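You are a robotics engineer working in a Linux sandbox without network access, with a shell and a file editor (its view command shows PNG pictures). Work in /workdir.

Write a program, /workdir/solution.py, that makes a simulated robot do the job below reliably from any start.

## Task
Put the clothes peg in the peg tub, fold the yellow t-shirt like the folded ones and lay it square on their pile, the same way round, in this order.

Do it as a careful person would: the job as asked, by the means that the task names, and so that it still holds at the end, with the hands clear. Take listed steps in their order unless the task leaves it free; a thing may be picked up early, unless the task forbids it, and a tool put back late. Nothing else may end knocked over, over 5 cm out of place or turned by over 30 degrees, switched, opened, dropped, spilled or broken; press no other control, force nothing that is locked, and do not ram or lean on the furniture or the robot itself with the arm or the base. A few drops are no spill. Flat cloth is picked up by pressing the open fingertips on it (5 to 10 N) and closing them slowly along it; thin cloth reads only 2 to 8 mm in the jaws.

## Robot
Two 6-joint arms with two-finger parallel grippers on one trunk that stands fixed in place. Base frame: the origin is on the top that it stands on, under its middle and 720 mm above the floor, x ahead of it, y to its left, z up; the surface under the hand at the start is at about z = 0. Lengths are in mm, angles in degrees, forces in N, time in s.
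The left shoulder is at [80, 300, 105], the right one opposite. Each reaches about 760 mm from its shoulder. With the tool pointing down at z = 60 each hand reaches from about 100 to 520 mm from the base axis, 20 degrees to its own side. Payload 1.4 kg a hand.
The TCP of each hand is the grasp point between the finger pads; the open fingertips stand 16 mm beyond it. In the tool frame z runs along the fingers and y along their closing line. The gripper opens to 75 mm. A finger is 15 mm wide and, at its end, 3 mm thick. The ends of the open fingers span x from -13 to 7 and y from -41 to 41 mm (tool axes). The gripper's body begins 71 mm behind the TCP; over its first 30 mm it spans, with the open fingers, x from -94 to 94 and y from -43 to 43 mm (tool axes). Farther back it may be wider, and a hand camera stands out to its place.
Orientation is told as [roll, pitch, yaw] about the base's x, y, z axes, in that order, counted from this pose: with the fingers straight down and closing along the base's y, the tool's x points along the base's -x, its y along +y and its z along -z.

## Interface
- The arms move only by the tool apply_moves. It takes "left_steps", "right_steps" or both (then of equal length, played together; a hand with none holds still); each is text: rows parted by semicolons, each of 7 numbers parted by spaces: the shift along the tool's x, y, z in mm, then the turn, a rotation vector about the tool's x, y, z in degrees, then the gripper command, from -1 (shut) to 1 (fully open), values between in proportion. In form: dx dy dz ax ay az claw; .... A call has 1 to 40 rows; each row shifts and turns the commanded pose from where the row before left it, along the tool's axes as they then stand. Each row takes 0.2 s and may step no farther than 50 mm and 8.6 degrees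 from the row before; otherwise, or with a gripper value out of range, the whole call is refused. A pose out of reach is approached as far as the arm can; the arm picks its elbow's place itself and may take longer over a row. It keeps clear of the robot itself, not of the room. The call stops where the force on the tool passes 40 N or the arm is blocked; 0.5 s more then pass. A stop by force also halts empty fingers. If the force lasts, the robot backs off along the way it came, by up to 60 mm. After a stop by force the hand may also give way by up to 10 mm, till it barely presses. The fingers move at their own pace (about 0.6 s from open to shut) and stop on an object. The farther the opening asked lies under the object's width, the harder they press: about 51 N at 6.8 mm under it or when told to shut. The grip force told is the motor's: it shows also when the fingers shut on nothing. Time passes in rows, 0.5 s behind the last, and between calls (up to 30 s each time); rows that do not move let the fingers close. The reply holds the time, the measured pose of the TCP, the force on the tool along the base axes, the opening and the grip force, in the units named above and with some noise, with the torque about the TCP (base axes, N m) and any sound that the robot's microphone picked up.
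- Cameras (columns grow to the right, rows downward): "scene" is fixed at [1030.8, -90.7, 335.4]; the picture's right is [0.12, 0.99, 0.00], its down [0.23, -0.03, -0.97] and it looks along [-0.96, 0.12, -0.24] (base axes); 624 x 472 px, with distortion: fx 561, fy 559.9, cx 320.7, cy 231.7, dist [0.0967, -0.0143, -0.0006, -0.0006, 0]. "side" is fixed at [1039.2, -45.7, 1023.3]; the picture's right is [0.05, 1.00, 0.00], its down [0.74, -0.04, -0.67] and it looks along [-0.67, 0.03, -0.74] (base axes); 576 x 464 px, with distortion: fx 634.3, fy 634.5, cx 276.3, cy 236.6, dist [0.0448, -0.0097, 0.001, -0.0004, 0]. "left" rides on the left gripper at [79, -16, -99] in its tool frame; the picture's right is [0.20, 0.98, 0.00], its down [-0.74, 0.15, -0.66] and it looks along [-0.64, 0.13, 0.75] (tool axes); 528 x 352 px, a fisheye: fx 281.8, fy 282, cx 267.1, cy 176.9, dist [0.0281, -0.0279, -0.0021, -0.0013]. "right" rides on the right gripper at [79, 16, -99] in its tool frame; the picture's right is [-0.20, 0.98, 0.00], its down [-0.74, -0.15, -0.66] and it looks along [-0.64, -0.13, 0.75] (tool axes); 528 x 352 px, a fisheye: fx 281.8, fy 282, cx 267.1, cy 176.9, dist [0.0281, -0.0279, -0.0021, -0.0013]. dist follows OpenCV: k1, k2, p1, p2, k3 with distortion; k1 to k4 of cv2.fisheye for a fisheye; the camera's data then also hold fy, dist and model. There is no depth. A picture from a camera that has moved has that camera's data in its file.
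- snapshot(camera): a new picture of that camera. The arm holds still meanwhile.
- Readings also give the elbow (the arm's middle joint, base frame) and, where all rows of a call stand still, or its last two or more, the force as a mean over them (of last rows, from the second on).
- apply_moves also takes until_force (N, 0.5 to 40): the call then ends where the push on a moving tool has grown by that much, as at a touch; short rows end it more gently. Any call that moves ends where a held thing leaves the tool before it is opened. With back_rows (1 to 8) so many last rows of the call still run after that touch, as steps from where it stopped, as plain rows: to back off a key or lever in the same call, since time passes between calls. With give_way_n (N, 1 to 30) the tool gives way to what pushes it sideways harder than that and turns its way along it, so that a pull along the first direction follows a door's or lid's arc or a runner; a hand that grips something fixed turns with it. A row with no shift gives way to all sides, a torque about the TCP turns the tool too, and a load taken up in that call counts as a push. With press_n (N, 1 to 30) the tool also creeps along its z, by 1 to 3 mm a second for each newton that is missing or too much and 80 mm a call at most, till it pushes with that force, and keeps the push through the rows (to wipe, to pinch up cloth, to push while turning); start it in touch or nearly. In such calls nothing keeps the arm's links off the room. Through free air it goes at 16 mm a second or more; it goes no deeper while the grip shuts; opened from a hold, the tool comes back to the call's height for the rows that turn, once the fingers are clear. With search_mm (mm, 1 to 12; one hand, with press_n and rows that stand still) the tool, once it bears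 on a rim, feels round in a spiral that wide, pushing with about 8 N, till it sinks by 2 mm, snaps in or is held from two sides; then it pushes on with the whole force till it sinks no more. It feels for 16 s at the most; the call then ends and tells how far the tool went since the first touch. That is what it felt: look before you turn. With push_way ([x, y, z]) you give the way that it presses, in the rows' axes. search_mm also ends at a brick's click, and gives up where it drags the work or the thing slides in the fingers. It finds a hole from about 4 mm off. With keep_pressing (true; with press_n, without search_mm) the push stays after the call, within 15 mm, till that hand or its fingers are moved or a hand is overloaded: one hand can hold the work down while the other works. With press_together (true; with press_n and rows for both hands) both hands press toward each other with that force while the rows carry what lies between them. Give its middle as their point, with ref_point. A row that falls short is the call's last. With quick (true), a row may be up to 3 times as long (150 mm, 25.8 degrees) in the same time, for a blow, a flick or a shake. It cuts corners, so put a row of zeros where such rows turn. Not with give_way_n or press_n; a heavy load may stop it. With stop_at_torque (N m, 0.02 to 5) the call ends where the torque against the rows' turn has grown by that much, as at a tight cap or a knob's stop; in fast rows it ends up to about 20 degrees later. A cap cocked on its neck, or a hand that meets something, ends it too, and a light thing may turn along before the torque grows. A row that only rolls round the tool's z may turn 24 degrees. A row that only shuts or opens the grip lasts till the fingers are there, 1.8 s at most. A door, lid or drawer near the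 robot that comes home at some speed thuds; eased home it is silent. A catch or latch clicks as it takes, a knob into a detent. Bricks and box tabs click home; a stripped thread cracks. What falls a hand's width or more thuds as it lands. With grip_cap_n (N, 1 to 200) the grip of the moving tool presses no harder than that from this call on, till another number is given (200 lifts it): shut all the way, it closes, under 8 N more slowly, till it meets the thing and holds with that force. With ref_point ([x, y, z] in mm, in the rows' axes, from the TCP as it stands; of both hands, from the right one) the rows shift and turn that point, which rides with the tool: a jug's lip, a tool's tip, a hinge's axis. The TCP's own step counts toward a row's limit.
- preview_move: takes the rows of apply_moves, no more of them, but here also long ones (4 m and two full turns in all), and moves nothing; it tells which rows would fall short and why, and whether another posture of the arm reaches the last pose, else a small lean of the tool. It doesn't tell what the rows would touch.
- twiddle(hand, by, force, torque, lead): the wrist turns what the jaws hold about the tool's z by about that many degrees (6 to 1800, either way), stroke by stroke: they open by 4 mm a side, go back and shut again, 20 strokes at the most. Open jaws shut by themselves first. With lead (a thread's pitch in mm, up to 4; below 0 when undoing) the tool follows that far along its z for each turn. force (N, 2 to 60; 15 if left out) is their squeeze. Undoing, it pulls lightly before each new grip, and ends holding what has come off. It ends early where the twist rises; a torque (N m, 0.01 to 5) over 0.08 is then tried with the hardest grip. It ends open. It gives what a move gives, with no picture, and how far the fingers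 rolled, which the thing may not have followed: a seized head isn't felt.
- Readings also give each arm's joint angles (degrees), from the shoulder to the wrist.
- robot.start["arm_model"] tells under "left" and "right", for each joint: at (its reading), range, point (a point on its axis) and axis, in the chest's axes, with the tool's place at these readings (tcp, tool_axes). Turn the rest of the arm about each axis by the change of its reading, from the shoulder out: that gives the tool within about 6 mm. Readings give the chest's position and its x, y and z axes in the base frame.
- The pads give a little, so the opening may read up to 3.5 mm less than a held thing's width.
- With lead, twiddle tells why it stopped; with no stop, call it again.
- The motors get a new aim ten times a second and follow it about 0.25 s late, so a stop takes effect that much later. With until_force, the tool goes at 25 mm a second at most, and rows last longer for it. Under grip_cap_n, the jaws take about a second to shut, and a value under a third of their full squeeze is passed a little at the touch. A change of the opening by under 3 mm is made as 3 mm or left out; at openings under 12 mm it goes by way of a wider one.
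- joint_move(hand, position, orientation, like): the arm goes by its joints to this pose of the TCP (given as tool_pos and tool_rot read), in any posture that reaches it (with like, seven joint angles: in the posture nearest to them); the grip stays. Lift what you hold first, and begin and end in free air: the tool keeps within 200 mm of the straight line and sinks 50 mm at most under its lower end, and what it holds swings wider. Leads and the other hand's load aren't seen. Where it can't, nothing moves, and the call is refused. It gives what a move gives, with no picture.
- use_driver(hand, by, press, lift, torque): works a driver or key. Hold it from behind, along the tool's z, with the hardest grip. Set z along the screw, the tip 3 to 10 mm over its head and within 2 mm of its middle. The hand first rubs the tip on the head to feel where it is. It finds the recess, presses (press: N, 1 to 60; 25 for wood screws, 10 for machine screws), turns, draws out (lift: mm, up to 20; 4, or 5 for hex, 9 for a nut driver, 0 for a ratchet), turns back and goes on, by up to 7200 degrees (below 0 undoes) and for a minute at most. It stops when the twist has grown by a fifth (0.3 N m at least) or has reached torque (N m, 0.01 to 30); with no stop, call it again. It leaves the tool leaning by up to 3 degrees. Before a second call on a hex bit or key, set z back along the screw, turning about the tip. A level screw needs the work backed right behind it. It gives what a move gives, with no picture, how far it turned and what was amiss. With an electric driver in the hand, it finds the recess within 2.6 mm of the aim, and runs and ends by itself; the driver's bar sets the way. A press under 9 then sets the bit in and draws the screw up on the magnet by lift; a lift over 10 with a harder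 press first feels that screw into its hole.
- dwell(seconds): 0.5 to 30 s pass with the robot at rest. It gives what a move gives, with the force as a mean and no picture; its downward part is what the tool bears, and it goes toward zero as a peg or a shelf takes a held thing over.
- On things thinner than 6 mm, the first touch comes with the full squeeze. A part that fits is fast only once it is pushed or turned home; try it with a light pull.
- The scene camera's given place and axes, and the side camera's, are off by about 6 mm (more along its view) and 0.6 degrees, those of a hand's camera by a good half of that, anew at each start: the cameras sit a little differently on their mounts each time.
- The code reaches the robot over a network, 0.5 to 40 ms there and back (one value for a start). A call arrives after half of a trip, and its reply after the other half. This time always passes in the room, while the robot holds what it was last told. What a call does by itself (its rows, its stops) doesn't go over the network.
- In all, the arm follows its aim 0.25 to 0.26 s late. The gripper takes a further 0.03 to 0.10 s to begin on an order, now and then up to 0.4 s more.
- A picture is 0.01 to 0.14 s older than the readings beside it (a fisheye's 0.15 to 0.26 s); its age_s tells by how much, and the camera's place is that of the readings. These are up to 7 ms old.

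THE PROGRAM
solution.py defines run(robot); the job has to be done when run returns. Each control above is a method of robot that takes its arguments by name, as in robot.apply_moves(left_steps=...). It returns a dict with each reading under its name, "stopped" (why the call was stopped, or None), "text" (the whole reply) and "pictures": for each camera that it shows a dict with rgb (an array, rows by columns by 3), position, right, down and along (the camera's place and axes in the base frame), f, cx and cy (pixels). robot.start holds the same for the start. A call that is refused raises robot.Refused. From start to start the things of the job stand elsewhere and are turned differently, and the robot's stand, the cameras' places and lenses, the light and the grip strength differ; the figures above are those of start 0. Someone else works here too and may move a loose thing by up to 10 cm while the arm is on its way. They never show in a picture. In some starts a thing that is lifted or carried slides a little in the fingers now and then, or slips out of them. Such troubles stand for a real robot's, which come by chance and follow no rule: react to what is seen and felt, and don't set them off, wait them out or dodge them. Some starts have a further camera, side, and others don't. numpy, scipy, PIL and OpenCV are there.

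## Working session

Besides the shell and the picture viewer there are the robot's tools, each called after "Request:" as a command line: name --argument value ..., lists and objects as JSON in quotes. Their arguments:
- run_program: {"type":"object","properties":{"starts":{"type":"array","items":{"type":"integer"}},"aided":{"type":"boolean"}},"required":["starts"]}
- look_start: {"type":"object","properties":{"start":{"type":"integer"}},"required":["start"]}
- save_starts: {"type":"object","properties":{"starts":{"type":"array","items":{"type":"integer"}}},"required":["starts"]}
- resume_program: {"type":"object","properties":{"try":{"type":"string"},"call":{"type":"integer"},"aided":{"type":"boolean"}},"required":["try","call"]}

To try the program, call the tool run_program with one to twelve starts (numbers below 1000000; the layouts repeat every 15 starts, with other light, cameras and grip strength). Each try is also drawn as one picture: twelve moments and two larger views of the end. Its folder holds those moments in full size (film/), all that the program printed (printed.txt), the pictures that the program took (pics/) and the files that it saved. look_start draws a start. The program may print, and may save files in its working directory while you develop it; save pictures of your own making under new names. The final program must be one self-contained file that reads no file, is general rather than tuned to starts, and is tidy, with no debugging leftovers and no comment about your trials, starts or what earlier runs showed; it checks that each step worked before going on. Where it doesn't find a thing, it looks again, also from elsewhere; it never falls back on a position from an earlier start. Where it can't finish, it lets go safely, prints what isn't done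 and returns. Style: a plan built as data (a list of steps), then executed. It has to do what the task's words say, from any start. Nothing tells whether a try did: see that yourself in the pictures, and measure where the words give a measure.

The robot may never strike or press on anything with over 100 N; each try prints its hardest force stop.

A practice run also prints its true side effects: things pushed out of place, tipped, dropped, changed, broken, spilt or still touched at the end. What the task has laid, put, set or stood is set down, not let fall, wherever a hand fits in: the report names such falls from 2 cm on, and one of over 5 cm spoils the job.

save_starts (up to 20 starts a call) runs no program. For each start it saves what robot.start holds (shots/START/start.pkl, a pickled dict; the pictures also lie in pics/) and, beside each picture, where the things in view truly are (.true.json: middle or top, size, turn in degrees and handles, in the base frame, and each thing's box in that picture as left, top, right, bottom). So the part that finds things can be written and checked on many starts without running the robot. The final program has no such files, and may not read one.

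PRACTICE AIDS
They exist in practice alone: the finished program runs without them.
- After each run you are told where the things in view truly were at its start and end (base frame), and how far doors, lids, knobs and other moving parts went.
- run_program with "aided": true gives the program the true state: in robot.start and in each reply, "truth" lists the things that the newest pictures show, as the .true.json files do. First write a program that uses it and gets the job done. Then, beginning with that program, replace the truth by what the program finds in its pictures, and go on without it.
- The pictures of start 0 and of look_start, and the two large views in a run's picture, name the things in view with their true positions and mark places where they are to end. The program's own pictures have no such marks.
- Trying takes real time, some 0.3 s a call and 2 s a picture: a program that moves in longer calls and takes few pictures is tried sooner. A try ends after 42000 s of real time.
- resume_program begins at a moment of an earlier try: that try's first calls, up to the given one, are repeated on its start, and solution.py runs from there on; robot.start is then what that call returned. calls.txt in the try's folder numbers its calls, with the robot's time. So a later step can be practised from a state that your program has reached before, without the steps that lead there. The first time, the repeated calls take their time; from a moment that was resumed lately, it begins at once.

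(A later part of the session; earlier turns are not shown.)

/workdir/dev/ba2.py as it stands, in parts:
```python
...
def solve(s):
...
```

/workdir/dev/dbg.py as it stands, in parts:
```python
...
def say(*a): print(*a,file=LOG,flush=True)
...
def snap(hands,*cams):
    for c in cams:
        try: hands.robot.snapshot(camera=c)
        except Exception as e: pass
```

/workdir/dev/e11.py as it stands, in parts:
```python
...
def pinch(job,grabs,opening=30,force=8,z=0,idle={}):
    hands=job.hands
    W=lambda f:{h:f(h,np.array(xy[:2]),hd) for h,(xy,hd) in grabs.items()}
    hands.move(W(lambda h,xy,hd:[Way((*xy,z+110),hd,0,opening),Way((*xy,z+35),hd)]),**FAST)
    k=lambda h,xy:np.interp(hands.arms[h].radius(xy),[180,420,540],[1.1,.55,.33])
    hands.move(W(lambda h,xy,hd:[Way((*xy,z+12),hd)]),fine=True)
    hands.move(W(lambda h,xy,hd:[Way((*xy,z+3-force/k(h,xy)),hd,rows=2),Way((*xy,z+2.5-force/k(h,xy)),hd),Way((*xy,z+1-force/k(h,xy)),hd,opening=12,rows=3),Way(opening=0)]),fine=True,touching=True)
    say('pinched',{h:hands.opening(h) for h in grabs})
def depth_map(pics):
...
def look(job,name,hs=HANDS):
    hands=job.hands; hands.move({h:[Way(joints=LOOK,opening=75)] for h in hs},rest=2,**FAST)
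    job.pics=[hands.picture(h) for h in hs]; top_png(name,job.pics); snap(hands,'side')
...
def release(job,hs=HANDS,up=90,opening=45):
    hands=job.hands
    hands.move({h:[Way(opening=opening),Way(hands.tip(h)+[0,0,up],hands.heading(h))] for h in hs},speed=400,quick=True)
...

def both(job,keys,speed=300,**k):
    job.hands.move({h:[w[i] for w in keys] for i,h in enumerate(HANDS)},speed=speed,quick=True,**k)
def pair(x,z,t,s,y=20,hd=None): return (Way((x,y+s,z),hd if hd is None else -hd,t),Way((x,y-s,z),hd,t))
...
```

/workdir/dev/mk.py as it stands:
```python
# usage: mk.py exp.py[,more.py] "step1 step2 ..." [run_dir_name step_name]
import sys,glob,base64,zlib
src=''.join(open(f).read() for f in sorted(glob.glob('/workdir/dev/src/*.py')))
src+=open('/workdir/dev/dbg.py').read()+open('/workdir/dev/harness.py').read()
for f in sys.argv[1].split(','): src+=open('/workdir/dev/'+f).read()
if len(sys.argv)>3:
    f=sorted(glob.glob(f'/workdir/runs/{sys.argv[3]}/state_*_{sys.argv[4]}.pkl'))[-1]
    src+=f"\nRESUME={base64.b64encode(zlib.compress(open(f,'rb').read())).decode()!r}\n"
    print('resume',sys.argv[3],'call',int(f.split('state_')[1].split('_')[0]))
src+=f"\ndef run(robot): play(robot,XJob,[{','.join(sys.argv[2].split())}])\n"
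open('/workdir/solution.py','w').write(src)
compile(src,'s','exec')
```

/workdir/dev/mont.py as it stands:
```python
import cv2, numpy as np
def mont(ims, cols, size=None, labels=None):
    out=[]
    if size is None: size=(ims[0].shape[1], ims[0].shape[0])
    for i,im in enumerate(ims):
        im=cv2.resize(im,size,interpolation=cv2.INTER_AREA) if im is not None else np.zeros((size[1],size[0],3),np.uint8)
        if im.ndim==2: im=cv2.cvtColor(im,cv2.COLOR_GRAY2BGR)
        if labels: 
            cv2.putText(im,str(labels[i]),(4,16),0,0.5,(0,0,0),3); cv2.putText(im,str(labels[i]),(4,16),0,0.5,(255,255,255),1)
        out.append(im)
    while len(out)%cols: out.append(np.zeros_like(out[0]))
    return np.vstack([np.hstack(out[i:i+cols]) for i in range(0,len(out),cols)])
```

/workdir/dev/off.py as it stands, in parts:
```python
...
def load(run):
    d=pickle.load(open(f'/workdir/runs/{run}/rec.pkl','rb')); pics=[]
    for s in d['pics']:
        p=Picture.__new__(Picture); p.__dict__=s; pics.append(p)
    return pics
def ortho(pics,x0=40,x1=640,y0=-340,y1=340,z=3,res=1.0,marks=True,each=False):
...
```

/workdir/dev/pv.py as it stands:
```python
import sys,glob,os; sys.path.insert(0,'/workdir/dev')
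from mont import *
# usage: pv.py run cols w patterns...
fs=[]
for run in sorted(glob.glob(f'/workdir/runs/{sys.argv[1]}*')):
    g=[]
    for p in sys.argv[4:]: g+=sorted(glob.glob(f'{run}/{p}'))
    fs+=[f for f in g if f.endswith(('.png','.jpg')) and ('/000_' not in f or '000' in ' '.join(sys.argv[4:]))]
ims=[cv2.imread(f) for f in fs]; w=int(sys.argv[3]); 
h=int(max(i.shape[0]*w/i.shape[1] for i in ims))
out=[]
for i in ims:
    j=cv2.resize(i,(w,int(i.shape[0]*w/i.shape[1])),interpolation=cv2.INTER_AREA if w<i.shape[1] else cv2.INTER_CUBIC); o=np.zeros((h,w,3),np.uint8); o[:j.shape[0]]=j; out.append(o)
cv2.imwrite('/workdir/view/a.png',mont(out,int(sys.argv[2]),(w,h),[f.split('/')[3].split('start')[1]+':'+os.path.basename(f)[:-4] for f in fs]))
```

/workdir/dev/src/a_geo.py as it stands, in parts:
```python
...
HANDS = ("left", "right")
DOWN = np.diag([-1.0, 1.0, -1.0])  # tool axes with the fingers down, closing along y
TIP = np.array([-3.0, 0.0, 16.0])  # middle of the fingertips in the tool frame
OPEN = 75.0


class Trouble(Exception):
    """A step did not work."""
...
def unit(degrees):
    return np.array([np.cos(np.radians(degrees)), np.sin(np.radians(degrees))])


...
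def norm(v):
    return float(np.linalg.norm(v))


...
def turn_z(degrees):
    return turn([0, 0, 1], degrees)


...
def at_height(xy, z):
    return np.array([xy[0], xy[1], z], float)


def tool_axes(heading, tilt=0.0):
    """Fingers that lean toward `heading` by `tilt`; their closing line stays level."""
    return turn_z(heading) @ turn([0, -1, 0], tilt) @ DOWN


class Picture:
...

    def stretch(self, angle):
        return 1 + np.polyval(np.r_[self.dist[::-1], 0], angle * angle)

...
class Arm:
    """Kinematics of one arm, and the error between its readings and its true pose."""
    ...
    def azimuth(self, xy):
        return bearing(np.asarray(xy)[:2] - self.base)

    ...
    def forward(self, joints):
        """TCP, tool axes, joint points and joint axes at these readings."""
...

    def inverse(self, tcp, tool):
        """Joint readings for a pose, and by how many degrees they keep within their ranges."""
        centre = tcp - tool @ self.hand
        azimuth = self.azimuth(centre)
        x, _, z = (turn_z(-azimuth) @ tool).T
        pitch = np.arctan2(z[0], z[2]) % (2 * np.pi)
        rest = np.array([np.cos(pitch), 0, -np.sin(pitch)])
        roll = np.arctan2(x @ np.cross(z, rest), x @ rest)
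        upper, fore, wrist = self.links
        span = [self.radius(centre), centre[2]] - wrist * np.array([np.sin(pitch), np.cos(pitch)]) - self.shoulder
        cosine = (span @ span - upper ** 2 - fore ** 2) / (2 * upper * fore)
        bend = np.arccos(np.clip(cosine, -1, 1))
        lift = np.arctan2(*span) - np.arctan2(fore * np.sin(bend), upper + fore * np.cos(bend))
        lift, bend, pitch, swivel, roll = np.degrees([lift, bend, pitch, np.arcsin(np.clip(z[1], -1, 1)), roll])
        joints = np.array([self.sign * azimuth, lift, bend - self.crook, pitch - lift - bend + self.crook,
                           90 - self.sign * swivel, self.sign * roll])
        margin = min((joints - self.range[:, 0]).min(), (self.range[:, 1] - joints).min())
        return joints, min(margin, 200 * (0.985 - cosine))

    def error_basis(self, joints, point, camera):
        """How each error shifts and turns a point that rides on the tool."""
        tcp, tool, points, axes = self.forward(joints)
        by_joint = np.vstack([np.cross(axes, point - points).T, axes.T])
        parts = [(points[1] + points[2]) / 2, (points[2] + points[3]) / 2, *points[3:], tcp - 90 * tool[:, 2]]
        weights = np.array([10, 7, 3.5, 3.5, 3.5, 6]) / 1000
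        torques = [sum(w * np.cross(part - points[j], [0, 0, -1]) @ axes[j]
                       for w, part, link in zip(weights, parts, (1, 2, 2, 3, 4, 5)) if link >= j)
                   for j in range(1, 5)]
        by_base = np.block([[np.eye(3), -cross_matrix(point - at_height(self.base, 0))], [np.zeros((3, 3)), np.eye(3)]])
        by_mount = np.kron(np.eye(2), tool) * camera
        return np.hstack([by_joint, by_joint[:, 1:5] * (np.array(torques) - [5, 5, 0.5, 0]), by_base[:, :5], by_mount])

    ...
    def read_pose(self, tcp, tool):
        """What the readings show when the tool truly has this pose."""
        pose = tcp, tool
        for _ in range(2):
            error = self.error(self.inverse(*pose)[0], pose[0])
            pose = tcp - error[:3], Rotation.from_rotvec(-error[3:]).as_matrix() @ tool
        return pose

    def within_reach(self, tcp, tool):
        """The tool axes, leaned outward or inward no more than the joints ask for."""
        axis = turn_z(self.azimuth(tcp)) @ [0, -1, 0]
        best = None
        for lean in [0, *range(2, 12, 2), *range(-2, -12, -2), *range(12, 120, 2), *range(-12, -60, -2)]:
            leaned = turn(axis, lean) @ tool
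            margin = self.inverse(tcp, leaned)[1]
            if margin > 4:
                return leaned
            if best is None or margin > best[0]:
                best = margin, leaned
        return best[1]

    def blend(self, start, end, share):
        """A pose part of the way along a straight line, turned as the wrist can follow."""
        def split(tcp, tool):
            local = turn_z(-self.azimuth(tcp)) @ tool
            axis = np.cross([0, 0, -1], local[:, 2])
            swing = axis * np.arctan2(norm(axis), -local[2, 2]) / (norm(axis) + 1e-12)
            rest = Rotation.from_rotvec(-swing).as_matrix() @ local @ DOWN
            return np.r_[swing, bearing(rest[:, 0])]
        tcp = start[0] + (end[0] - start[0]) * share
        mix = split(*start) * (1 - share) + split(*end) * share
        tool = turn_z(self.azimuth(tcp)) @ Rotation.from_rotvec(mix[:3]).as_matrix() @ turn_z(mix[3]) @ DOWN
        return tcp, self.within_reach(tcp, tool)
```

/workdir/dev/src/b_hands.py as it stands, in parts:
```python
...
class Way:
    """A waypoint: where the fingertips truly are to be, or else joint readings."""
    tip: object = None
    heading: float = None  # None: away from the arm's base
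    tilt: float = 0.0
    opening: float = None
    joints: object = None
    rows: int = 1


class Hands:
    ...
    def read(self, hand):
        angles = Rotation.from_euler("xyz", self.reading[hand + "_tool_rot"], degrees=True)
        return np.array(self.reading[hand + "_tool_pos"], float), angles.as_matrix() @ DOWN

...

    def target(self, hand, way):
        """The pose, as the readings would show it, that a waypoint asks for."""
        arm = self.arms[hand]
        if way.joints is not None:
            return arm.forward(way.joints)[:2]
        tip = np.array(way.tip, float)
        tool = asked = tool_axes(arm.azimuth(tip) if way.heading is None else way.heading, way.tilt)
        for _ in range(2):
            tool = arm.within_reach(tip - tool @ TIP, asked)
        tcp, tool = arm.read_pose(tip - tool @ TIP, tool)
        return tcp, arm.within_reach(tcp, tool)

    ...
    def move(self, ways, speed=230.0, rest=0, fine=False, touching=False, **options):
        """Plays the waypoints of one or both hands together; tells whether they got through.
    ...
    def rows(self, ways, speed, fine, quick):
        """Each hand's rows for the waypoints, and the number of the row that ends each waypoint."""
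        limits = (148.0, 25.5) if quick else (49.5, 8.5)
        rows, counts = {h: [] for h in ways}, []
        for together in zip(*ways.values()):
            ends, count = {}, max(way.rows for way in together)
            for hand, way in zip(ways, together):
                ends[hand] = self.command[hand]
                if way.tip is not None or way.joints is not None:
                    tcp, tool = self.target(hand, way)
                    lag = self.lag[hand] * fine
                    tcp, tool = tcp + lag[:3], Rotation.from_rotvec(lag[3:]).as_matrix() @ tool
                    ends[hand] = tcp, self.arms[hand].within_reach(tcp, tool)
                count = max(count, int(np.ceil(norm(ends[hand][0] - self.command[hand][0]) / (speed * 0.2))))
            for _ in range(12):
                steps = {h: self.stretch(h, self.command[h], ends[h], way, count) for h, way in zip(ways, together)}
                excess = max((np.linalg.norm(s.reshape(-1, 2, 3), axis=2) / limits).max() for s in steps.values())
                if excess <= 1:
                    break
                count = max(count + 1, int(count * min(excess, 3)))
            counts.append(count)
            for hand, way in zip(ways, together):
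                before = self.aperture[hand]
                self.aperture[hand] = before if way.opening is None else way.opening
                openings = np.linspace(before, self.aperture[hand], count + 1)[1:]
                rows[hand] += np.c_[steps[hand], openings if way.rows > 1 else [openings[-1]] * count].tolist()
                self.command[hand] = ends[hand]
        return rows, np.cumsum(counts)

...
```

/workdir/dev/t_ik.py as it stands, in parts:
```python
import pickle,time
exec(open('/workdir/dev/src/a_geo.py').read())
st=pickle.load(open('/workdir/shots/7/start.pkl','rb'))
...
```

View /workdir/view/a.png

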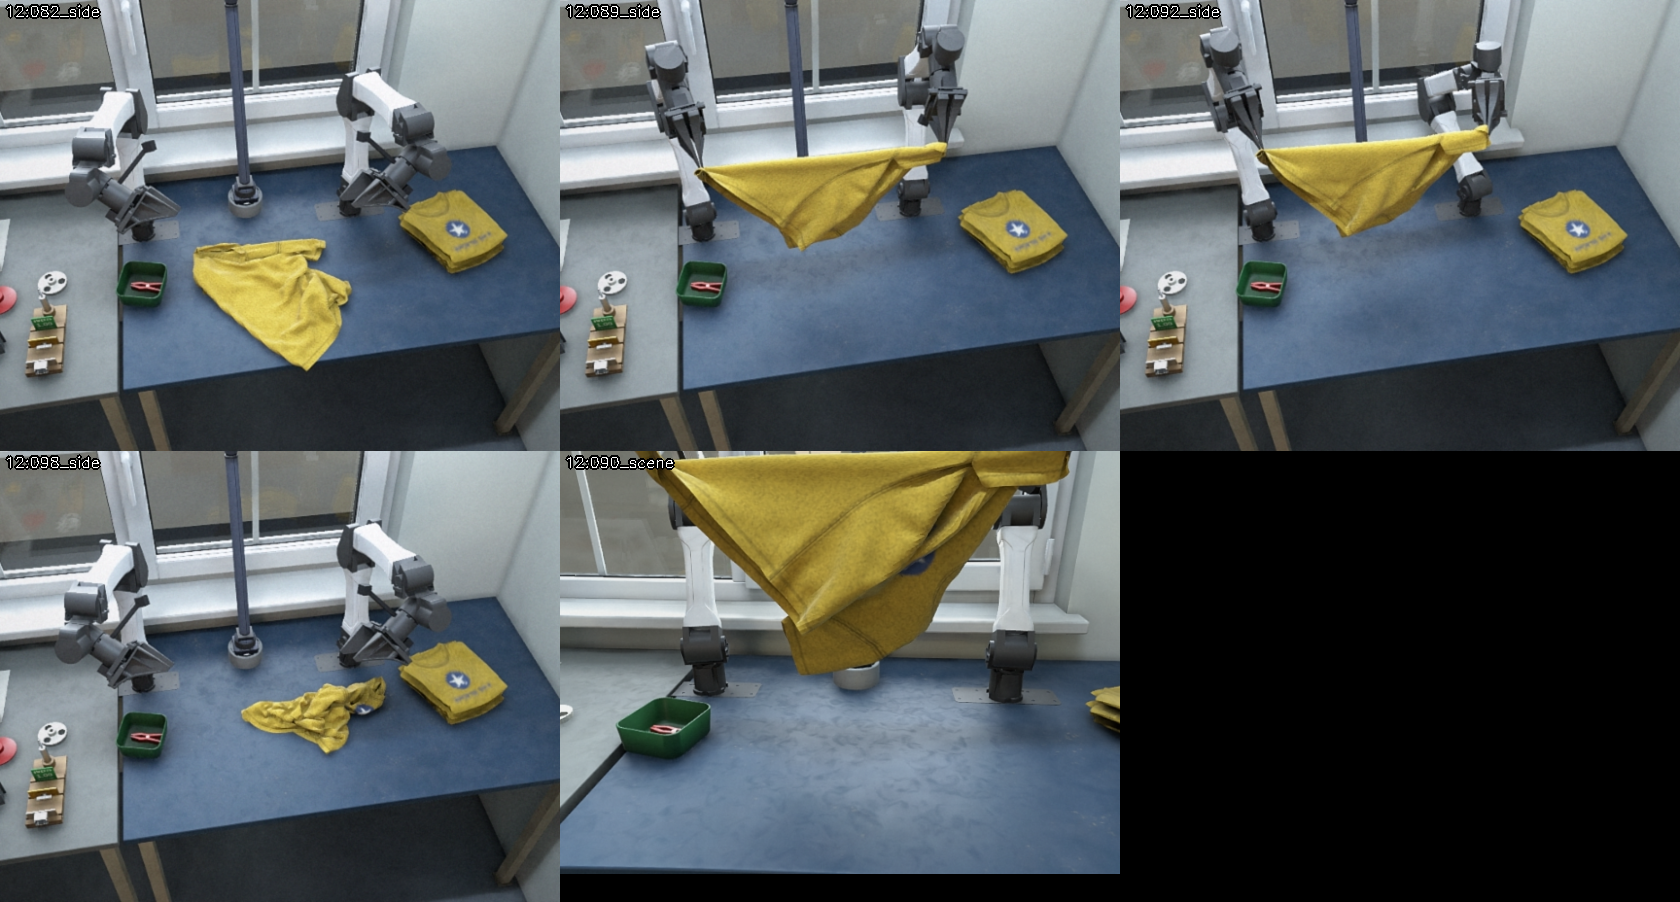

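```bash
cd /workdir; grep -a 'stopped in row' runs/017_start12/log.txt | cut -c330-900; cat runs/017_start12/calls.txt | tail -14; python3 - <<'E'
exec(open('/workdir/dev/off.py').read())
import json
st=pickle.load(open('/workdir/shots/0/start.pkl','rb'))
A={h:Arm(st['arm_model'][h],np.array(st['chest position'])) for h in HANDS}
for tip,t in [((296,282,441),69),((245,268,438),81),((251,259,523),81),((220,300,450),80)]:
    a=A['left']; tool=tool_axes(a.azimuth(tip),t); q,m=a.inverse(np.array(tip)-tool@TIP,tool); print(q.round(),m,a.forward(q)[2][2].round())
D=[]
for f in glob.glob('/workdir/runs/014*/log.txt'):
    prev=None
    for l in open(f):
        m=re.search(r'run +\|(\w) (\[.*?\])e(\[.*?\]) h(\S+) t(\S+) lv\S+ F(\[.*?\])',l)
        if m and json.loads(m[3])[2]>=6 and json.loads(m[2])[2]<12: D.append(({'l':'left','r':'right'}[m[1]],json.loads(m[2]),json.loads(m[3]),float(m[4]),float(m[5]),json.loads(m[6])))
def C(d,K):
    a=A[d[0]]; tool=tool_axes(d[3],d[4]); tip=np.array(d[1],float); q,_=a.inverse(tip-tool@TIP,tool); _,_,P,X=a.forward(q)
    J=np.cross(X,tip-P).T; return J@np.diag(1/(np.array(K)*1000))@J.T
for K in ([80,80,80,10,10,10],[130,130,130,25,20,20],[130,130,130,60,20,20],[100,100,100,40,10,10]):
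    print(K)
    for d in D[2:22:3]: print(d[1],d[2],d[5],np.linalg.solve(C(d,K),d[2]).round(1),(C(d,K)@[0,0,8]).round())
E
```

```text
hing outside); the commanded pose is now the measured one |l [245,250,439]e[-265,-50,424] h-16 t102 lv7.4 F[0,-1,0] op3.3/58 |r [249,-235,452]e[-261,25,437] h18 t72 lv3.7 F[-1,3,2] op2.1/57 T [[268,-110,288],[250,-219,380],[201,-76,108],[251,248,431]] [175,135,256]
67 83.9 s snapshot
68 86.5 s apply_moves
69 87.2 s apply_moves
70 90.0 s apply_moves
71 93.4 s apply_moves
72 93.4 s snapshot
73 93.4 s snapshot
74 97.6 s apply_moves
75 97.6 s snapshot
76 99.5 s apply_moves
77 101.7 s apply_moves
78 101.7 s snapshot
79 101.7 s snapshot
80 102.0 s snapshot
[  4. -26.  65.  72.  90.   0.] 15.95143432042778 [-35. 307. 343.]
[ 10. -45.  85.  60.  90.   0.] 28.316698096695845 [-105.  329.  291.]
[ 12. -21.  39.  80.  90.   0.] 7.730802984505587 [-12. 315. 352.]
[180. -23.  79. 204.  90. 180.] -116.08732733375979 [144. 300. 348.]
[80, 80, 80, 10, 10, 10]
[130, 59, 0] [0, -1, 12] [1, -3, 11] [0.2 0.1 9.5] [-1. -1. 10.]
[474, 402, -3] [4, 2, 9] [3, 1, 5] [0.4 0.2 3.2] [ 2.  2. 22.]
[469, -50, 0] [-1, 0, 9] [3, 2, 4] [-0.6 -0.3  2.9] [11.  7. 28.]
[130, -59, 6] [0, 1, 6] [1, 0, 6] [ 0.5 -0.6  4.9] [-2.  8. 11.]
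[130, -59, 5] [0, 1, 14] [2, 0, 13] [ 1.1 -1.7 11.7] [-2.  8. 11.]
[130, 61, 0] [0, 1, 6] [-1, -1, 6] [0.2 0.3 4.8] [-1. -1. 10.]
[130, 61, -1] [0, 1, 14] [0, -3, 12] [ 0.4  0.4 11.2] [-1. -1. 10.]
[130, 130, 130, 25, 20, 20]
[130, 59, 0] [0, -1, 12] [1, -3, 11] [ 0.1  1.2 16.5] [ 0. -2.  6.]
[474, 402, -3] [4, 2, 9] [3, 1, 5] [0.6 0.4 5.2] [ 3.  1. 13.]
[469, -50, 0] [-1, 0, 9] [3, 2, 4] [-1.5 -0.8  5. ] [ 6.  4. 17.]
[130, -59, 6] [0, 1, 6] [1, 0, 6] [ 0.6 -1.5  8.5] [-0.  5.  7.]
[130, -59, 5] [0, 1, 14] [2, 0, 13] [ 1.3 -4.  20.5] [-0.  6.  7.]
[130, 61, 0] [0, 1, 6] [-1, -1, 6] [0.1 1.  8.5] [ 0. -2.  6.]
[130, 61, -1] [0, 1, 14] [0, -3, 12] [ 0.2  2.  19.8] [ 0. -2.  6.]
[130, 130, 130, 60, 20, 20]
[130, 59, 0] [0, -1, 12] [1, -3, 11] [-0.9  4.5 20.5] [ 1. -4.  6.]
[474, 402, -3] [4, 2, 9] [3, 1, 5] [0.5 0.3 5.2] [ 5.  2. 13.]
[469, -50, 0] [-1, 0, 9] [3, 2, 4] [-3.  -1.7  5.7] [ 6.  4. 17.]
[130, -59, 6] [0, 1, 6] [1, 0, 6] [ 0.2 -3.1 10.2] [-0.  6.  7.]
[130, -59, 5] [0, 1, 14] [2, 0, 13] [ 0.2 -8.3 25. ] [0. 6. 7.]
[130, 61, 0] [0, 1, 6] [-1, -1, 6] [-0.5  3.1 11. ] [ 1. -4.  6.]
[130, 61, -1] [0, 1, 14] [0, -3, 12] [-1.1  6.5 25.2] [ 1. -4.  6.]
[100, 100, 100, 40, 10, 10]
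[130, 59, 0] [0, -1, 12] [1, -3, 11] [-0.5  3.  15.1] [ 1. -5.  7.]
[474, 402, -3] [4, 2, 9] [3, 1, 5] [0.4 0.2 4. ] [ 6.  3. 17.]
[469, -50, 0] [-1, 0, 9] [3, 2, 4] [-2.  -1.2  4.3] [ 8.  5. 22.]
[130, -59, 6] [0, 1, 6] [1, 0, 6] [ 0.3 -2.1  7.5] [-2.  9.  9.]
[130, -59, 5] [0, 1, 14] [2, 0, 13] [ 0.6 -5.6 18.3] [-2.  9.  9.]
[130, 61, 0] [0, 1, 6] [-1, -1, 6] [-0.3  2.1  8.1] [ 1. -5.  7.]
[130, 61, -1] [0, 1, 14] [0, -3, 12] [-0.6  4.3 18.5] [ 1. -5.  7.]
```

```bash
cd /workdir; python3 - <<'E'
s=open('dev/src/a_geo.py').read()
a=s.index('    def inverse(self'); b=s.index('    def error_basis')
s=s[:a]+'''    def inverse(self, tcp, tool):
        """Joint readings for poses, and by how many degrees they keep in range and the elbow off the wall behind."""
        centre = tcp - tool @ self.hand - at_height(self.base, 0)
        azimuth = np.arctan2(centre[..., 1], centre[..., 0])
        cos, sin = np.cos(azimuth)[..., None], np.sin(azimuth)[..., None]
        out, left, up = tool[..., 0, :] * cos + tool[..., 1, :] * sin, tool[..., 1, :] * cos - tool[..., 0, :] * sin, tool[..., 2, :]
        pitch = np.arctan2(out[..., 2], up[..., 2]) % (2 * np.pi)
        level = out * np.cos(pitch)[..., None] - up * np.sin(pitch)[..., None]
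        roll = np.arctan2(-level[..., 1], level[..., 0])
        upper, fore, wrist = self.links
        reach = np.hypot(centre[..., 0], centre[..., 1]) - wrist * np.sin(pitch) - self.shoulder[0]
        rise = centre[..., 2] - wrist * np.cos(pitch) - self.shoulder[1]
        cosine = (reach ** 2 + rise ** 2 - upper ** 2 - fore ** 2) / (2 * upper * fore)
        bend = np.arccos(np.clip(cosine, -1, 1))
        lift = np.arctan2(reach, rise) - np.arctan2(fore * np.sin(bend), upper + fore * np.cos(bend))
        elbow = self.base[0] + (self.shoulder[0] + upper * np.sin(lift)) * np.cos(azimuth)
        joints = np.stack([self.sign * azimuth, lift, bend, pitch - lift - bend,
                           -self.sign * np.arcsin(np.clip(left[..., 2], -1, 1)), self.sign * roll], -1)
        joints = np.degrees(joints) + [0, 0, -self.crook, self.crook, 90, 0]
        margin = np.minimum(joints - self.range[:, 0], self.range[:, 1] - joints).min(-1)
        return joints, np.min([margin, 200 * (0.995 - cosine), (elbow - BEHIND) / 4, 115 - np.degrees(abs(azimuth))], 0)

    def yielding(self, joints, point, force):
        """How far the soft joints let a point on the tool shift and turn under a force."""
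        _, _, points, axes = self.forward(joints)
        shifts = np.cross(axes, point - points)
        angles = shifts @ force / self.STIFFNESS
        return np.r_[angles @ shifts, angles @ axes]

'''+s[b:]
a=s.index('    def within_reach'); b=s.index('    def blend')
s=s[:a]+'''    def within_reach(self, tcp, tool):
        """The pose, leaned and if need be shifted outward or inward no more than the joints ask for."""
        if self.inverse(tcp, tool)[1] > MARGIN:
            return tcp, tool
        outward = at_height(unit(self.azimuth(tcp)), 0)
        leans = np.r_[-60:120:2.0]
        tools = Rotation.from_rotvec(np.radians(leans)[:, None] * np.cross(outward, [0, 0, 1])).as_matrix() @ tool
        for shifts in np.zeros(1), np.r_[-150:250:5.0]:
            places = tcp + shifts[:, None, None] * outward
            margins = self.inverse(*np.broadcast_arrays(places, tools[:, 0])[:1], tools)[1]
            cost = np.abs(leans) + 5 * np.abs(shifts)[:, None] + 1000 * np.maximum(MARGIN - margins, 0)
            if margins.max() > MARGIN:
                break
        shift, lean = np.unravel_index(cost.argmin(), cost.shape)
        return places[shift, 0], tools[lean]

    def least_tilt(self, tip, heading, tilt):
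        """The tilt nearest above the given one that reaches a place with the closing line level, or None."""
        tilts = tilt + np.r_[0:46:2.0]
        tools = turn_z(heading) @ Rotation.from_rotvec(np.radians(tilts)[:, None] * [0, -1, 0]).as_matrix() @ DOWN
        fine = self.inverse(tip - tools @ TIP, tools)[1] > MARGIN + 2
        return tilts[fine][0] if fine.any() else None

'''+s[b:]
s=s.replace("        return tcp, self.within_reach(tcp, tool)\n","        return self.within_reach(tcp, tool)\n")
s=s.replace("OPEN = 75.0\n","OPEN = 75.0\nBEHIND = -70.0  # the elbows stay ahead of this\nMARGIN = 3.0  # degrees that the joints keep from their limits\n")
s=s.replace("    USUAL =","    STIFFNESS = 1000 * np.array([100, 100, 100, 28, 15, 15])  # N mm per radian\n    USUAL =")
s=s.replace("self.inverse(*np.broadcast_arrays(places, tools[:, 0])[:1], tools)","self.inverse(places, np.broadcast_to(tools, (len(shifts), *tools.shape)))")
open('dev/src/a_geo.py','w').write(s)
s=open('dev/src/b_hands.py').read()
a=s.index('    def target(self'); b=s.index('    def stretch')
s=s[:a]+'''    def target(self, hand, way, fine):
        """The pose to command for a waypoint."""
        arm = self.arms[hand]
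        if way.joints is not None:
            return arm.forward(way.joints)[:2]
        tip = np.array(way.tip, float)
        heading = arm.azimuth(tip) if way.heading is None else way.heading
        tool = tool_axes(heading, arm.least_tilt(tip, heading, way.tilt) or way.tilt)
        tcp, leaned = arm.within_reach(tip - tool @ TIP, tool)
        tcp, tool = arm.read_pose(tcp + (tool - leaned) @ TIP, leaned)
        extra = self.lag[hand] * fine
        if way.press:
            joints = arm.inverse(tcp, tool)[0]
            give = arm.yielding(joints, tip, [0, 0, -way.press])
            extra = extra + np.r_[give[:3] + np.cross(give[3:], tcp - tip), give[3:]]
        return arm.within_reach(tcp + extra[:3], Rotation.from_rotvec(extra[3:]).as_matrix() @ tool)

'''+s[b:]
s=s.replace('''                    tcp, tool = self.target(hand, way)
                    lag = self.lag[hand] * fine
                    tcp, tool = tcp + lag[:3], Rotation.from_rotvec(lag[3:]).as_matrix() @ tool
                    ends[hand] = tcp, self.arms[hand].within_reach(tcp, tool)
''','''                    ends[hand] = self.target(hand, way, fine)
''').replace("    rows: int = 1\n","    press: float = 0.0  # N, downward\n    rows: int = 1\n")
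open('dev/src/b_hands.py','w').write(s)
s=open('dev/e11.py').read()
a=s.index("    hands.move(W(lambda h,xy,hd:[Way((*xy,z+3-force"); b=s.index("    say('pinched'")
s=s[:a]+'''    hands.move(W(lambda h,xy,hd:[Way((*xy,z+3),hd,press=force-1,rows=2),Way((*xy,z+3),hd,press=force-.5),Way((*xy,z+2),hd,opening=12,press=force,rows=3),Way(opening=0)]),fine=True,touching=True)
'''+s[b:]
s+='''
def lay_toward(job):
    both(job,[pair(520,450,70,272),pair(510,360,50,272),pair(370,150,10,272),pair(220,15,0,272,y=0)]); snap(job.hands,'side')
    release(job); look(job,'laid')
'''
s=s.replace("def both(job,keys,speed=300,**k):\n    job.hands.move({h:[w[i] for w in keys] for i,h in enumerate(HANDS)},speed=speed,quick=True,**k)","def both(job,keys,speed=300,**k):\n    assert job.hands.move({h:[w[i] for w in keys] for i,h in enumerate(HANDS)},speed=speed,quick=True,**k)")
open('dev/e11.py','w').write(s)
E
python3 - <<'E'
exec(open('/workdir/dev/off.py').read())
import time
st=pickle.load(open('/workdir/shots/0/start.pkl','rb'))
A={h:Arm(st['arm_model'][h],np.array(st['chest position'])) for h in HANDS}
rng=np.random.default_rng(0)
for h in HANDS:
    a=A[h]; e=0
    for _ in range(200):
        q=rng.uniform([-80,-10,30,-60,20,-110],[80,60,120,80,160,110]); p,R,P,_=a.forward(q); q2,m=a.inverse(p,R)
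        if m>0: e=max(e,abs(q-q2).max())
    print(e)
a=A['left']
t=time.time()
for tip,tl in [((220,300,450),70),((300,300,450),70),((120,265,15),0),((220,300,100),0),((800,300,10),0)]:
    R=tool_axes(a.azimuth(tip),tl); p,R=a.within_reach(np.array(tip)-R@TIP,R); print((p+R@TIP).round(),np.degrees(np.arccos(-R[2,2])).round(),a.inverse(p,R)[0].round(),a.forward(a.inverse(p,R)[0])[2][2].round())
print(time.time()-t)
for z in (15,100,200,300,400,450,500,550,600,650,700):
    out=[]
    for t in (0,20,40,60,80,90,100,110,120,135):
        tool=tool_axes(0,t); rs=[r for r in range(60,760,10) if a.inverse(np.array([60+r,300,z])-tool@TIP,tool)[1]>3]
        out.append(f"{t}:{rs[0]}-{rs[-1]}" if rs else '')
    print(z,*out)
E
python3 dev/mk.py e11.py "lay_toward" 017_start12 diag12
```

```text
0.05389736358134911
0.0497291601227019
[230. 300. 450.] 70.0 [  0. -31.  59.  82.  90.   0.] [-57. 300. 331.]
[300. 300. 450.] 70.0 [ -0. -24.  62.  72.  90.   0.] [-29. 300. 346.]
[120. 265.  15.] 2.0 [ 30. -34. 150.  66.  90.   0.] [-50. 364. 324.]
[220. 300. 100.] 0.0 [ -0. -16. 120.  76.  90.   0.] [  9. 300. 359.]
[813. 300.  23.] 68.0 [-0. 78. 26.  8. 90.  0.] [338. 300. 158.]
0.007838249206542969
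15 0:90-450 20:180-550 40:250-640 60:290-720 80:410-750 90:550-750 100:640-750 110:700-750 120:720-740 
100 0:100-380 20:190-510 40:270-610 60:330-700 80:340-750 90:370-750 100:560-750 110:660-750 120:710-750 
200  20:160-420 40:260-550 60:340-660 80:380-740 90:380-750 100:360-750 110:540-750 120:660-750 135:720-740
300   40:190-450 60:300-580 80:380-690 90:400-730 100:400-750 110:380-750 120:350-750 135:680-740
400    60:180-450 80:330-610 90:370-660 100:390-700 110:390-720 120:380-730 135:340-720
450     80:280-540 90:340-610 100:370-660 110:380-690 120:380-700 135:350-700
500     80:180-440 90:280-540 100:340-610 110:360-650 120:370-670 135:350-680
550      90:190-440 100:280-540 110:330-600 120:350-630 135:340-650
600       100:190-430 110:260-530 120:310-580 135:320-610
650        110:190-400 120:240-500 135:290-560
700         120:180-370 135:230-490
resume 017_start12 call 73
```

Request:
resume_program --try "017_start12" --call 73 --aided true

```text
start 12: the program ran to its end; ended at 101 s after 7 calls; force stops 0; side effects: none; picture: runs/018_start12/film.png
truly, at the start (base frame, mm): clothes peg middle [420.0, -144.0, 9.0], turned -140.0 degrees; tub top [239.0, -137.0, 4.0], turned 77.0 degrees; yellow t-shirt middle [257.0, 174.0, 26.0], its own corners (two of the hem, then the upper outer ends) [[303.0, 212.0, 6.0], [292.0, 160.0, 2.0], [238.0, 203.0, 1.0], [302.0, 35.0, 7.0]], the middle of its top edge [230.0, 126.0, 2.0], 20% lying open; peg tub middle [239.0, -137.0, 25.0], turned 77.0 degrees; price sign middle [363.0, -535.0, 48.0], turned 90.0 degrees; coin plate middle [415.0, -535.0, 38.0], turned 90.0 degrees; parts block middle [383.0, -535.0, 24.0], turned 90.0 degrees; centre rod middle [310.0, -535.0,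 70.0], turned 90.0 degrees; chute plate middle [475.0, -535.0, 35.0], turned 90.0 degrees; dosing wheel middle [213.0, -535.0, 21.0], turned 90.0 degrees; folded yellow t-shirt middle [204.0, 546.0, 31.0], turned 112.0 degrees; folded yellow t-shirt middle [208.0, 552.0, 52.0], turned 111.0 degrees; folded yellow t-shirt middle [207.0, 551.0, 10.0], turned 109.0 degrees; coin box middle [392.0, -661.0, 51.0], turned 105.0 degrees; domed lid middle [248.0, -665.0, 24.0], turned 90.0 degrees
truly, at the end (base frame, mm): clothes peg middle [256.0, -275.0, 13.0], turned -101.0 degrees; tub top [232.0, -264.0, 4.0], turned 56.0 degrees; yellow t-shirt middle [282.0, 48.0, 17.0], its own corners (two of the hem, then the upper outer ends) [[310.0, -83.0, 22.0], [304.0, -84.0, 24.0], [380.0, -75.0, 1.0], [228.0, 280.0, 1.0]], the middle of its top edge [330.0, 125.0, 2.0], 32% lying open; peg tub middle [232.0, -264.0, 25.0], turned 56.0 degrees; centre rod middle [310.0, -535.0, 70.0], turned 90.0 degrees; price sign middle [363.0, -535.0, 48.0], turned 90.0 degrees
```

```bash
cd /workdir; cat runs/018_start12/log.txt | cut -c1-330; python3 dev/pv.py 018 3 560 'pics/*side.png' 'pics/*left.png' 
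```

```text
== lay_toward
[74 105s 97+3.7] both  |l [227,263,15]e[7,-9,0] h-8 t5 lv-4.5 F[-2,-3,0] op3.3/57 |r [241,-261,21]e[21,11,6] h8 t6 lv4.1 F[5,4,6] op2.1/57 T [[345,-123,25],[270,-243,40],[393,-86,1],[229,254,14]] [321,101,2]
[76 122s 99+1.8] release  |l [229,274,98]e[2,11,-8] h-7 t2 lv1.3 F[-1,0,-5] op45.3/0 |r [243,-267,110]e[2,-6,-1] h7 t2 lv-1.7 F[-3,-2,-4] op45.3/0 T [[310,-83,22],[304,-84,24],[380,-75,1],[228,280,1]] [330,125,2]
[77 125s 101+1.9] look  |l [341,205,323] h98 t58 lv-32.3 F[0,0,0] op75.0/0 |r [339,-184,332] h-93 t62 lv39.4 F[0,0,-1] op75.0/0 T [[310,-83,22],[304,-84,24],[380,-75,1],[228,280,1]] [330,125,2]
```

View /workdir/view/a.png

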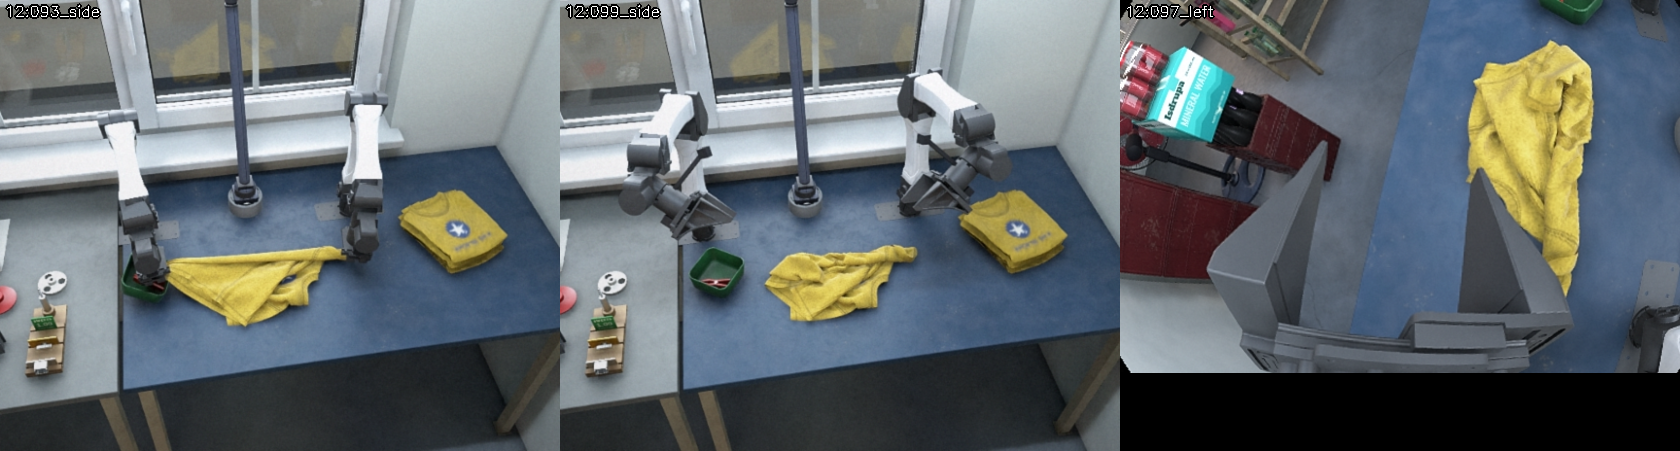

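```bash
cd /workdir; cat >> dev/e11.py <<'E'
def lay_away(job):
    hands=job.hands; s=255; y=40
    both(job,[pair(250,450,66,s,y)],rest=4,speed=150); snap(hands,'scene')
    both(job,[pair(255,400,58,s,y),pair(310,340,45,s,y),pair(420,240,30,s,y),pair(520,150,20,s,y),pair(530,130,20,s-25,y)],speed=200); snap(hands,'side')
    both(job,[(Way((510,y+s-40,40),None,0),Way((500,y-s+25,130),None,20))],speed=200)
    release(job,['left']); look(job,'laid',['left'])
E
python3 dev/mk.py e11.py "lay_away" 017_start12 diag12
```

```text
resume 017_start12 call 73
```

Request:
resume_program --try "017_start12" --call 73 --aided true

```text
start 12: the program ran to its end; ended at 104 s after 9 calls; force stops 0; side effects: st tee is still touched; picture: runs/019_start12/film.png
truly, at the start (base frame, mm): clothes peg middle [420.0, -144.0, 9.0], turned -140.0 degrees; tub top [239.0, -137.0, 4.0], turned 77.0 degrees; yellow t-shirt middle [257.0, 174.0, 26.0], its own corners (two of the hem, then the upper outer ends) [[303.0, 212.0, 6.0], [292.0, 160.0, 2.0], [238.0, 203.0, 1.0], [302.0, 35.0, 7.0]], the middle of its top edge [230.0, 126.0, 2.0], 20% lying open; peg tub middle [239.0, -137.0, 25.0], turned 77.0 degrees; price sign middle [363.0, -535.0, 48.0], turned 90.0 degrees; coin plate middle [415.0, -535.0, 38.0], turned 90.0 degrees; parts block middle [383.0, -535.0, 24.0], turned 90.0 degrees; centre rod middle [310.0, -535.0, 70.0], turned 90.0 degrees; chute plate middle [475.0, -535.0, 35.0], turned 90.0 degrees; dosing wheel middle [213.0, -535.0, 21.0], turned 90.0 degrees; folded yellow t-shirt middle [204.0, 546.0, 31.0], turned 112.0 degrees; folded yellow t-shirt middle [208.0, 552.0, 52.0], turned 111.0 degrees; folded yellow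 t-shirt middle [207.0, 551.0, 10.0], turned 109.0 degrees; coin box middle [392.0, -661.0, 51.0], turned 105.0 degrees; domed lid middle [248.0, -665.0, 24.0], turned 90.0 degrees
truly, at the end (base frame, mm): clothes peg middle [264.0, -296.0, 13.0], turned -105.0 degrees; tub top [263.0, -304.0, 4.0], turned 75.0 degrees; yellow t-shirt middle [466.0, 1.0, 23.0], its own corners (two of the hem, then the upper outer ends) [[475.0, -98.0, 2.0], [478.0, -210.0, 61.0], [288.0, -46.0, 1.0], [536.0, 108.0, -41.0]], the middle of its top edge [420.0, 159.0, 6.0], 41% lying open; peg tub middle [263.0, -304.0, 25.0], turned 75.0 degrees; chute plate middle [475.0, -535.0, 35.0], turned 90.0 degrees; coin plate middle [415.0, -535.0, 38.0], turned 90.0 degrees; parts block middle [383.0, -535.0, 24.0], turned 90.0 degrees; price sign middle [363.0, -535.0, 48.0], turned 90.0 degrees; centre rod middle [310.0, -535.0, 70.0], turned 90.0 degrees; dosing wheel middle [213.0, -535.0, 21.0], turned 90.0 degrees
truly, parts that move: window handle turns from 0 (shut) to 90 (open) degrees: 0 at the start, 0 to 0 on the way, 0 at the end
```

```bash
cd /workdir; cat runs/019_start12/log.txt | cut -c1-330; cat > dev/show.py <<'E'
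# show.py run n_ortho patterns...
exec(open('/workdir/dev/off.py').read())
run=sys.argv[1]; p=load(run); ims=[]
for pat in sys.argv[3:]:
    ims+=[cv2.imread(f) for f in sorted(glob.glob(f'/workdir/runs/{run}/pics/*{pat}.png')) if '/000_' not in f]
groups=[]
for q in p:
    if groups and q.call==groups[-1][-1].call+1: groups[-1].append(q)
    else: groups.append([q])
n=int(sys.argv[2]); O=[ortho(g,40,660,-340,400,res=1.2) for g in groups[-n:]] if n else []
H=516
ims=[cv2.resize(i,(int(i.shape[1]*H/i.shape[0]),H)) for i in ims+O]
rows=[[]]
for i in ims:
    if sum(j.shape[1] for j in rows[-1])+i.shape[1]>2000: rows.append([])
    rows[-1].append(i)
rows=[np.hstack(r) for r in rows]; W=max(r.shape[1] for r in rows)
cv2.imwrite('/workdir/view/a.png',np.vstack([np.pad(r,((0,0),(0,W-r.shape[1]),(0,0))) for r in rows]))
E
python3 dev/show.py 019_start12 1 scene side
```

```text
== lay_away
[74 16s 95+1.9] both  |l [251,287,445]e[1,-8,-5] h-3 t67 lv-0.1 F[1,2,-2] op3.3/57 |r [249,-207,449]e[-1,8,-1] h25 t68 lv0.7 F[2,-1,-6] op2.1/57 T [[282,-79,288],[252,-190,378],[206,-36,115],[254,280,438]] [192,165,271]
[76 50s 99+3.5] both  |l [528,283,133]e[-2,13,3] h-3 t20 lv-1.0 F[12,-2,5] op3.3/57 |r [533,-199,133]e[3,-9,3] h12 t20 lv0.7 F[-10,-1,-6] op2.1/57 T [[488,-84,1],[503,-200,68],[291,-46,1],[529,264,129]] [414,170,5]
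[78 67s 100+1.4] both  |l [514,271,43]e[4,16,3] h-4 t5 lv-0.3 F[-14,0,-3] op3.3/57 |r [502,-198,127]e[2,-8,-3] h13 t20 lv0.2 F[-3,1,-2] op2.1/57 T [[485,-86,1],[483,-200,61],[291,-46,1],[514,253,42]] [413,169,5]
[79 82s 102+1.8] release  |l [513,285,134]e[0,14,1] h-3 t16 lv0.9 F[-4,0,-4] op45.3/0 T [[475,-98,2],[478,-211,61],[288,-46,1],[536,108,-41]] [420,159,6]
[80 97s 104+1.9] look  |l [345,207,326] h99 t58 lv-32.2 F[0,-2,-2] op75.0/0 T [[475,-98,2],[478,-210,61],[288,-46,1],[536,108,-41]] [420,159,6]
```

View /workdir/view/a.png

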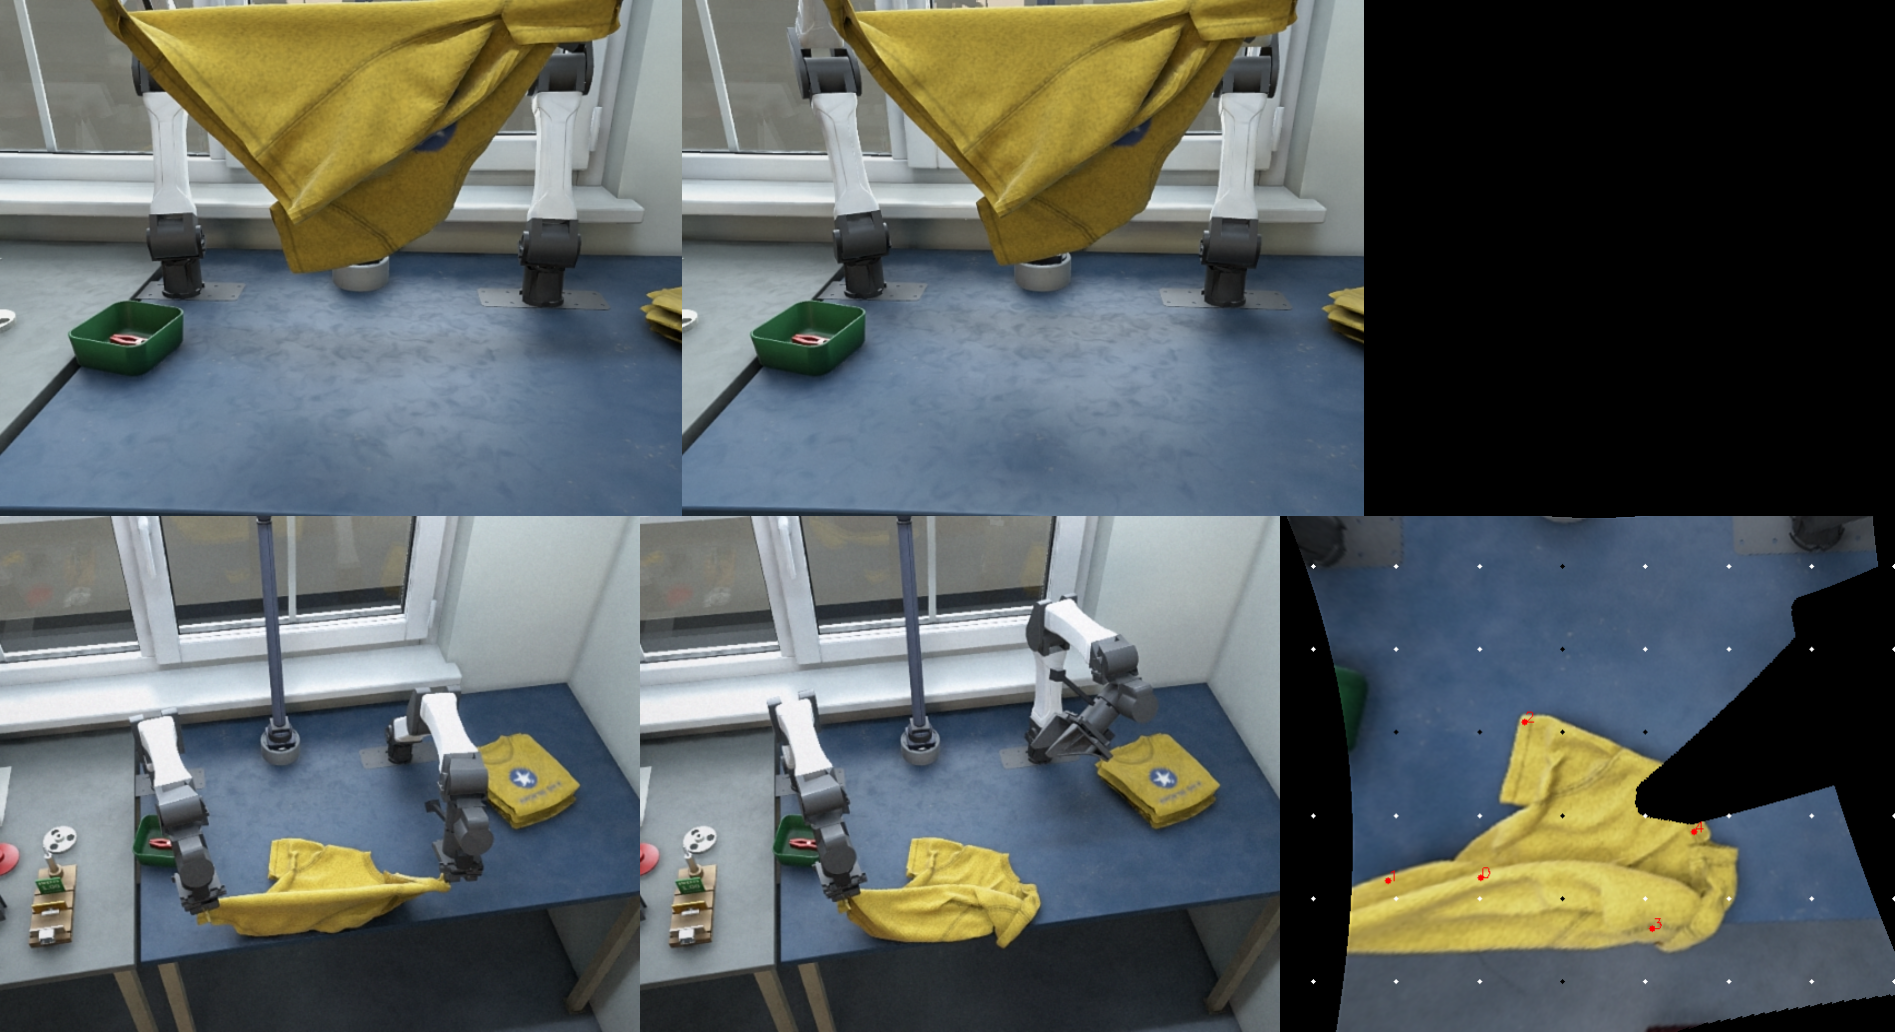

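```bash
cd /workdir; cat >> dev/e11.py <<'E'
def tauten(job,x,z,t,y,s):
    hands=job.hands
    for _ in range(6):
        both(job,[pair(x,z,t,s,y)],touching=True,speed=150)
        got=norm(hands.tip('left')-hands.tip('right'))/2; say('half span',s,got)
        if s-got>9: break
        s+=12
    job.s=got-2; return got
def side12(job):
    hands=job.hands
    pinch(job,{'left':((340,62),-55)})
    both(job,[(Way((330,150,150),-45,0),Way((440,-180,180),None,15)),(Way((380,210,330),None,40),Way((400,-160,330),None,40)),pair(420,520,90,190,30)],speed=250)
    tauten(job,420,520,90,30,200); snap(hands,'side','scene')
E
python3 dev/mk.py e11.py "side12" 019_start12 lay_away
```

```text
resume 019_start12 call 82
```

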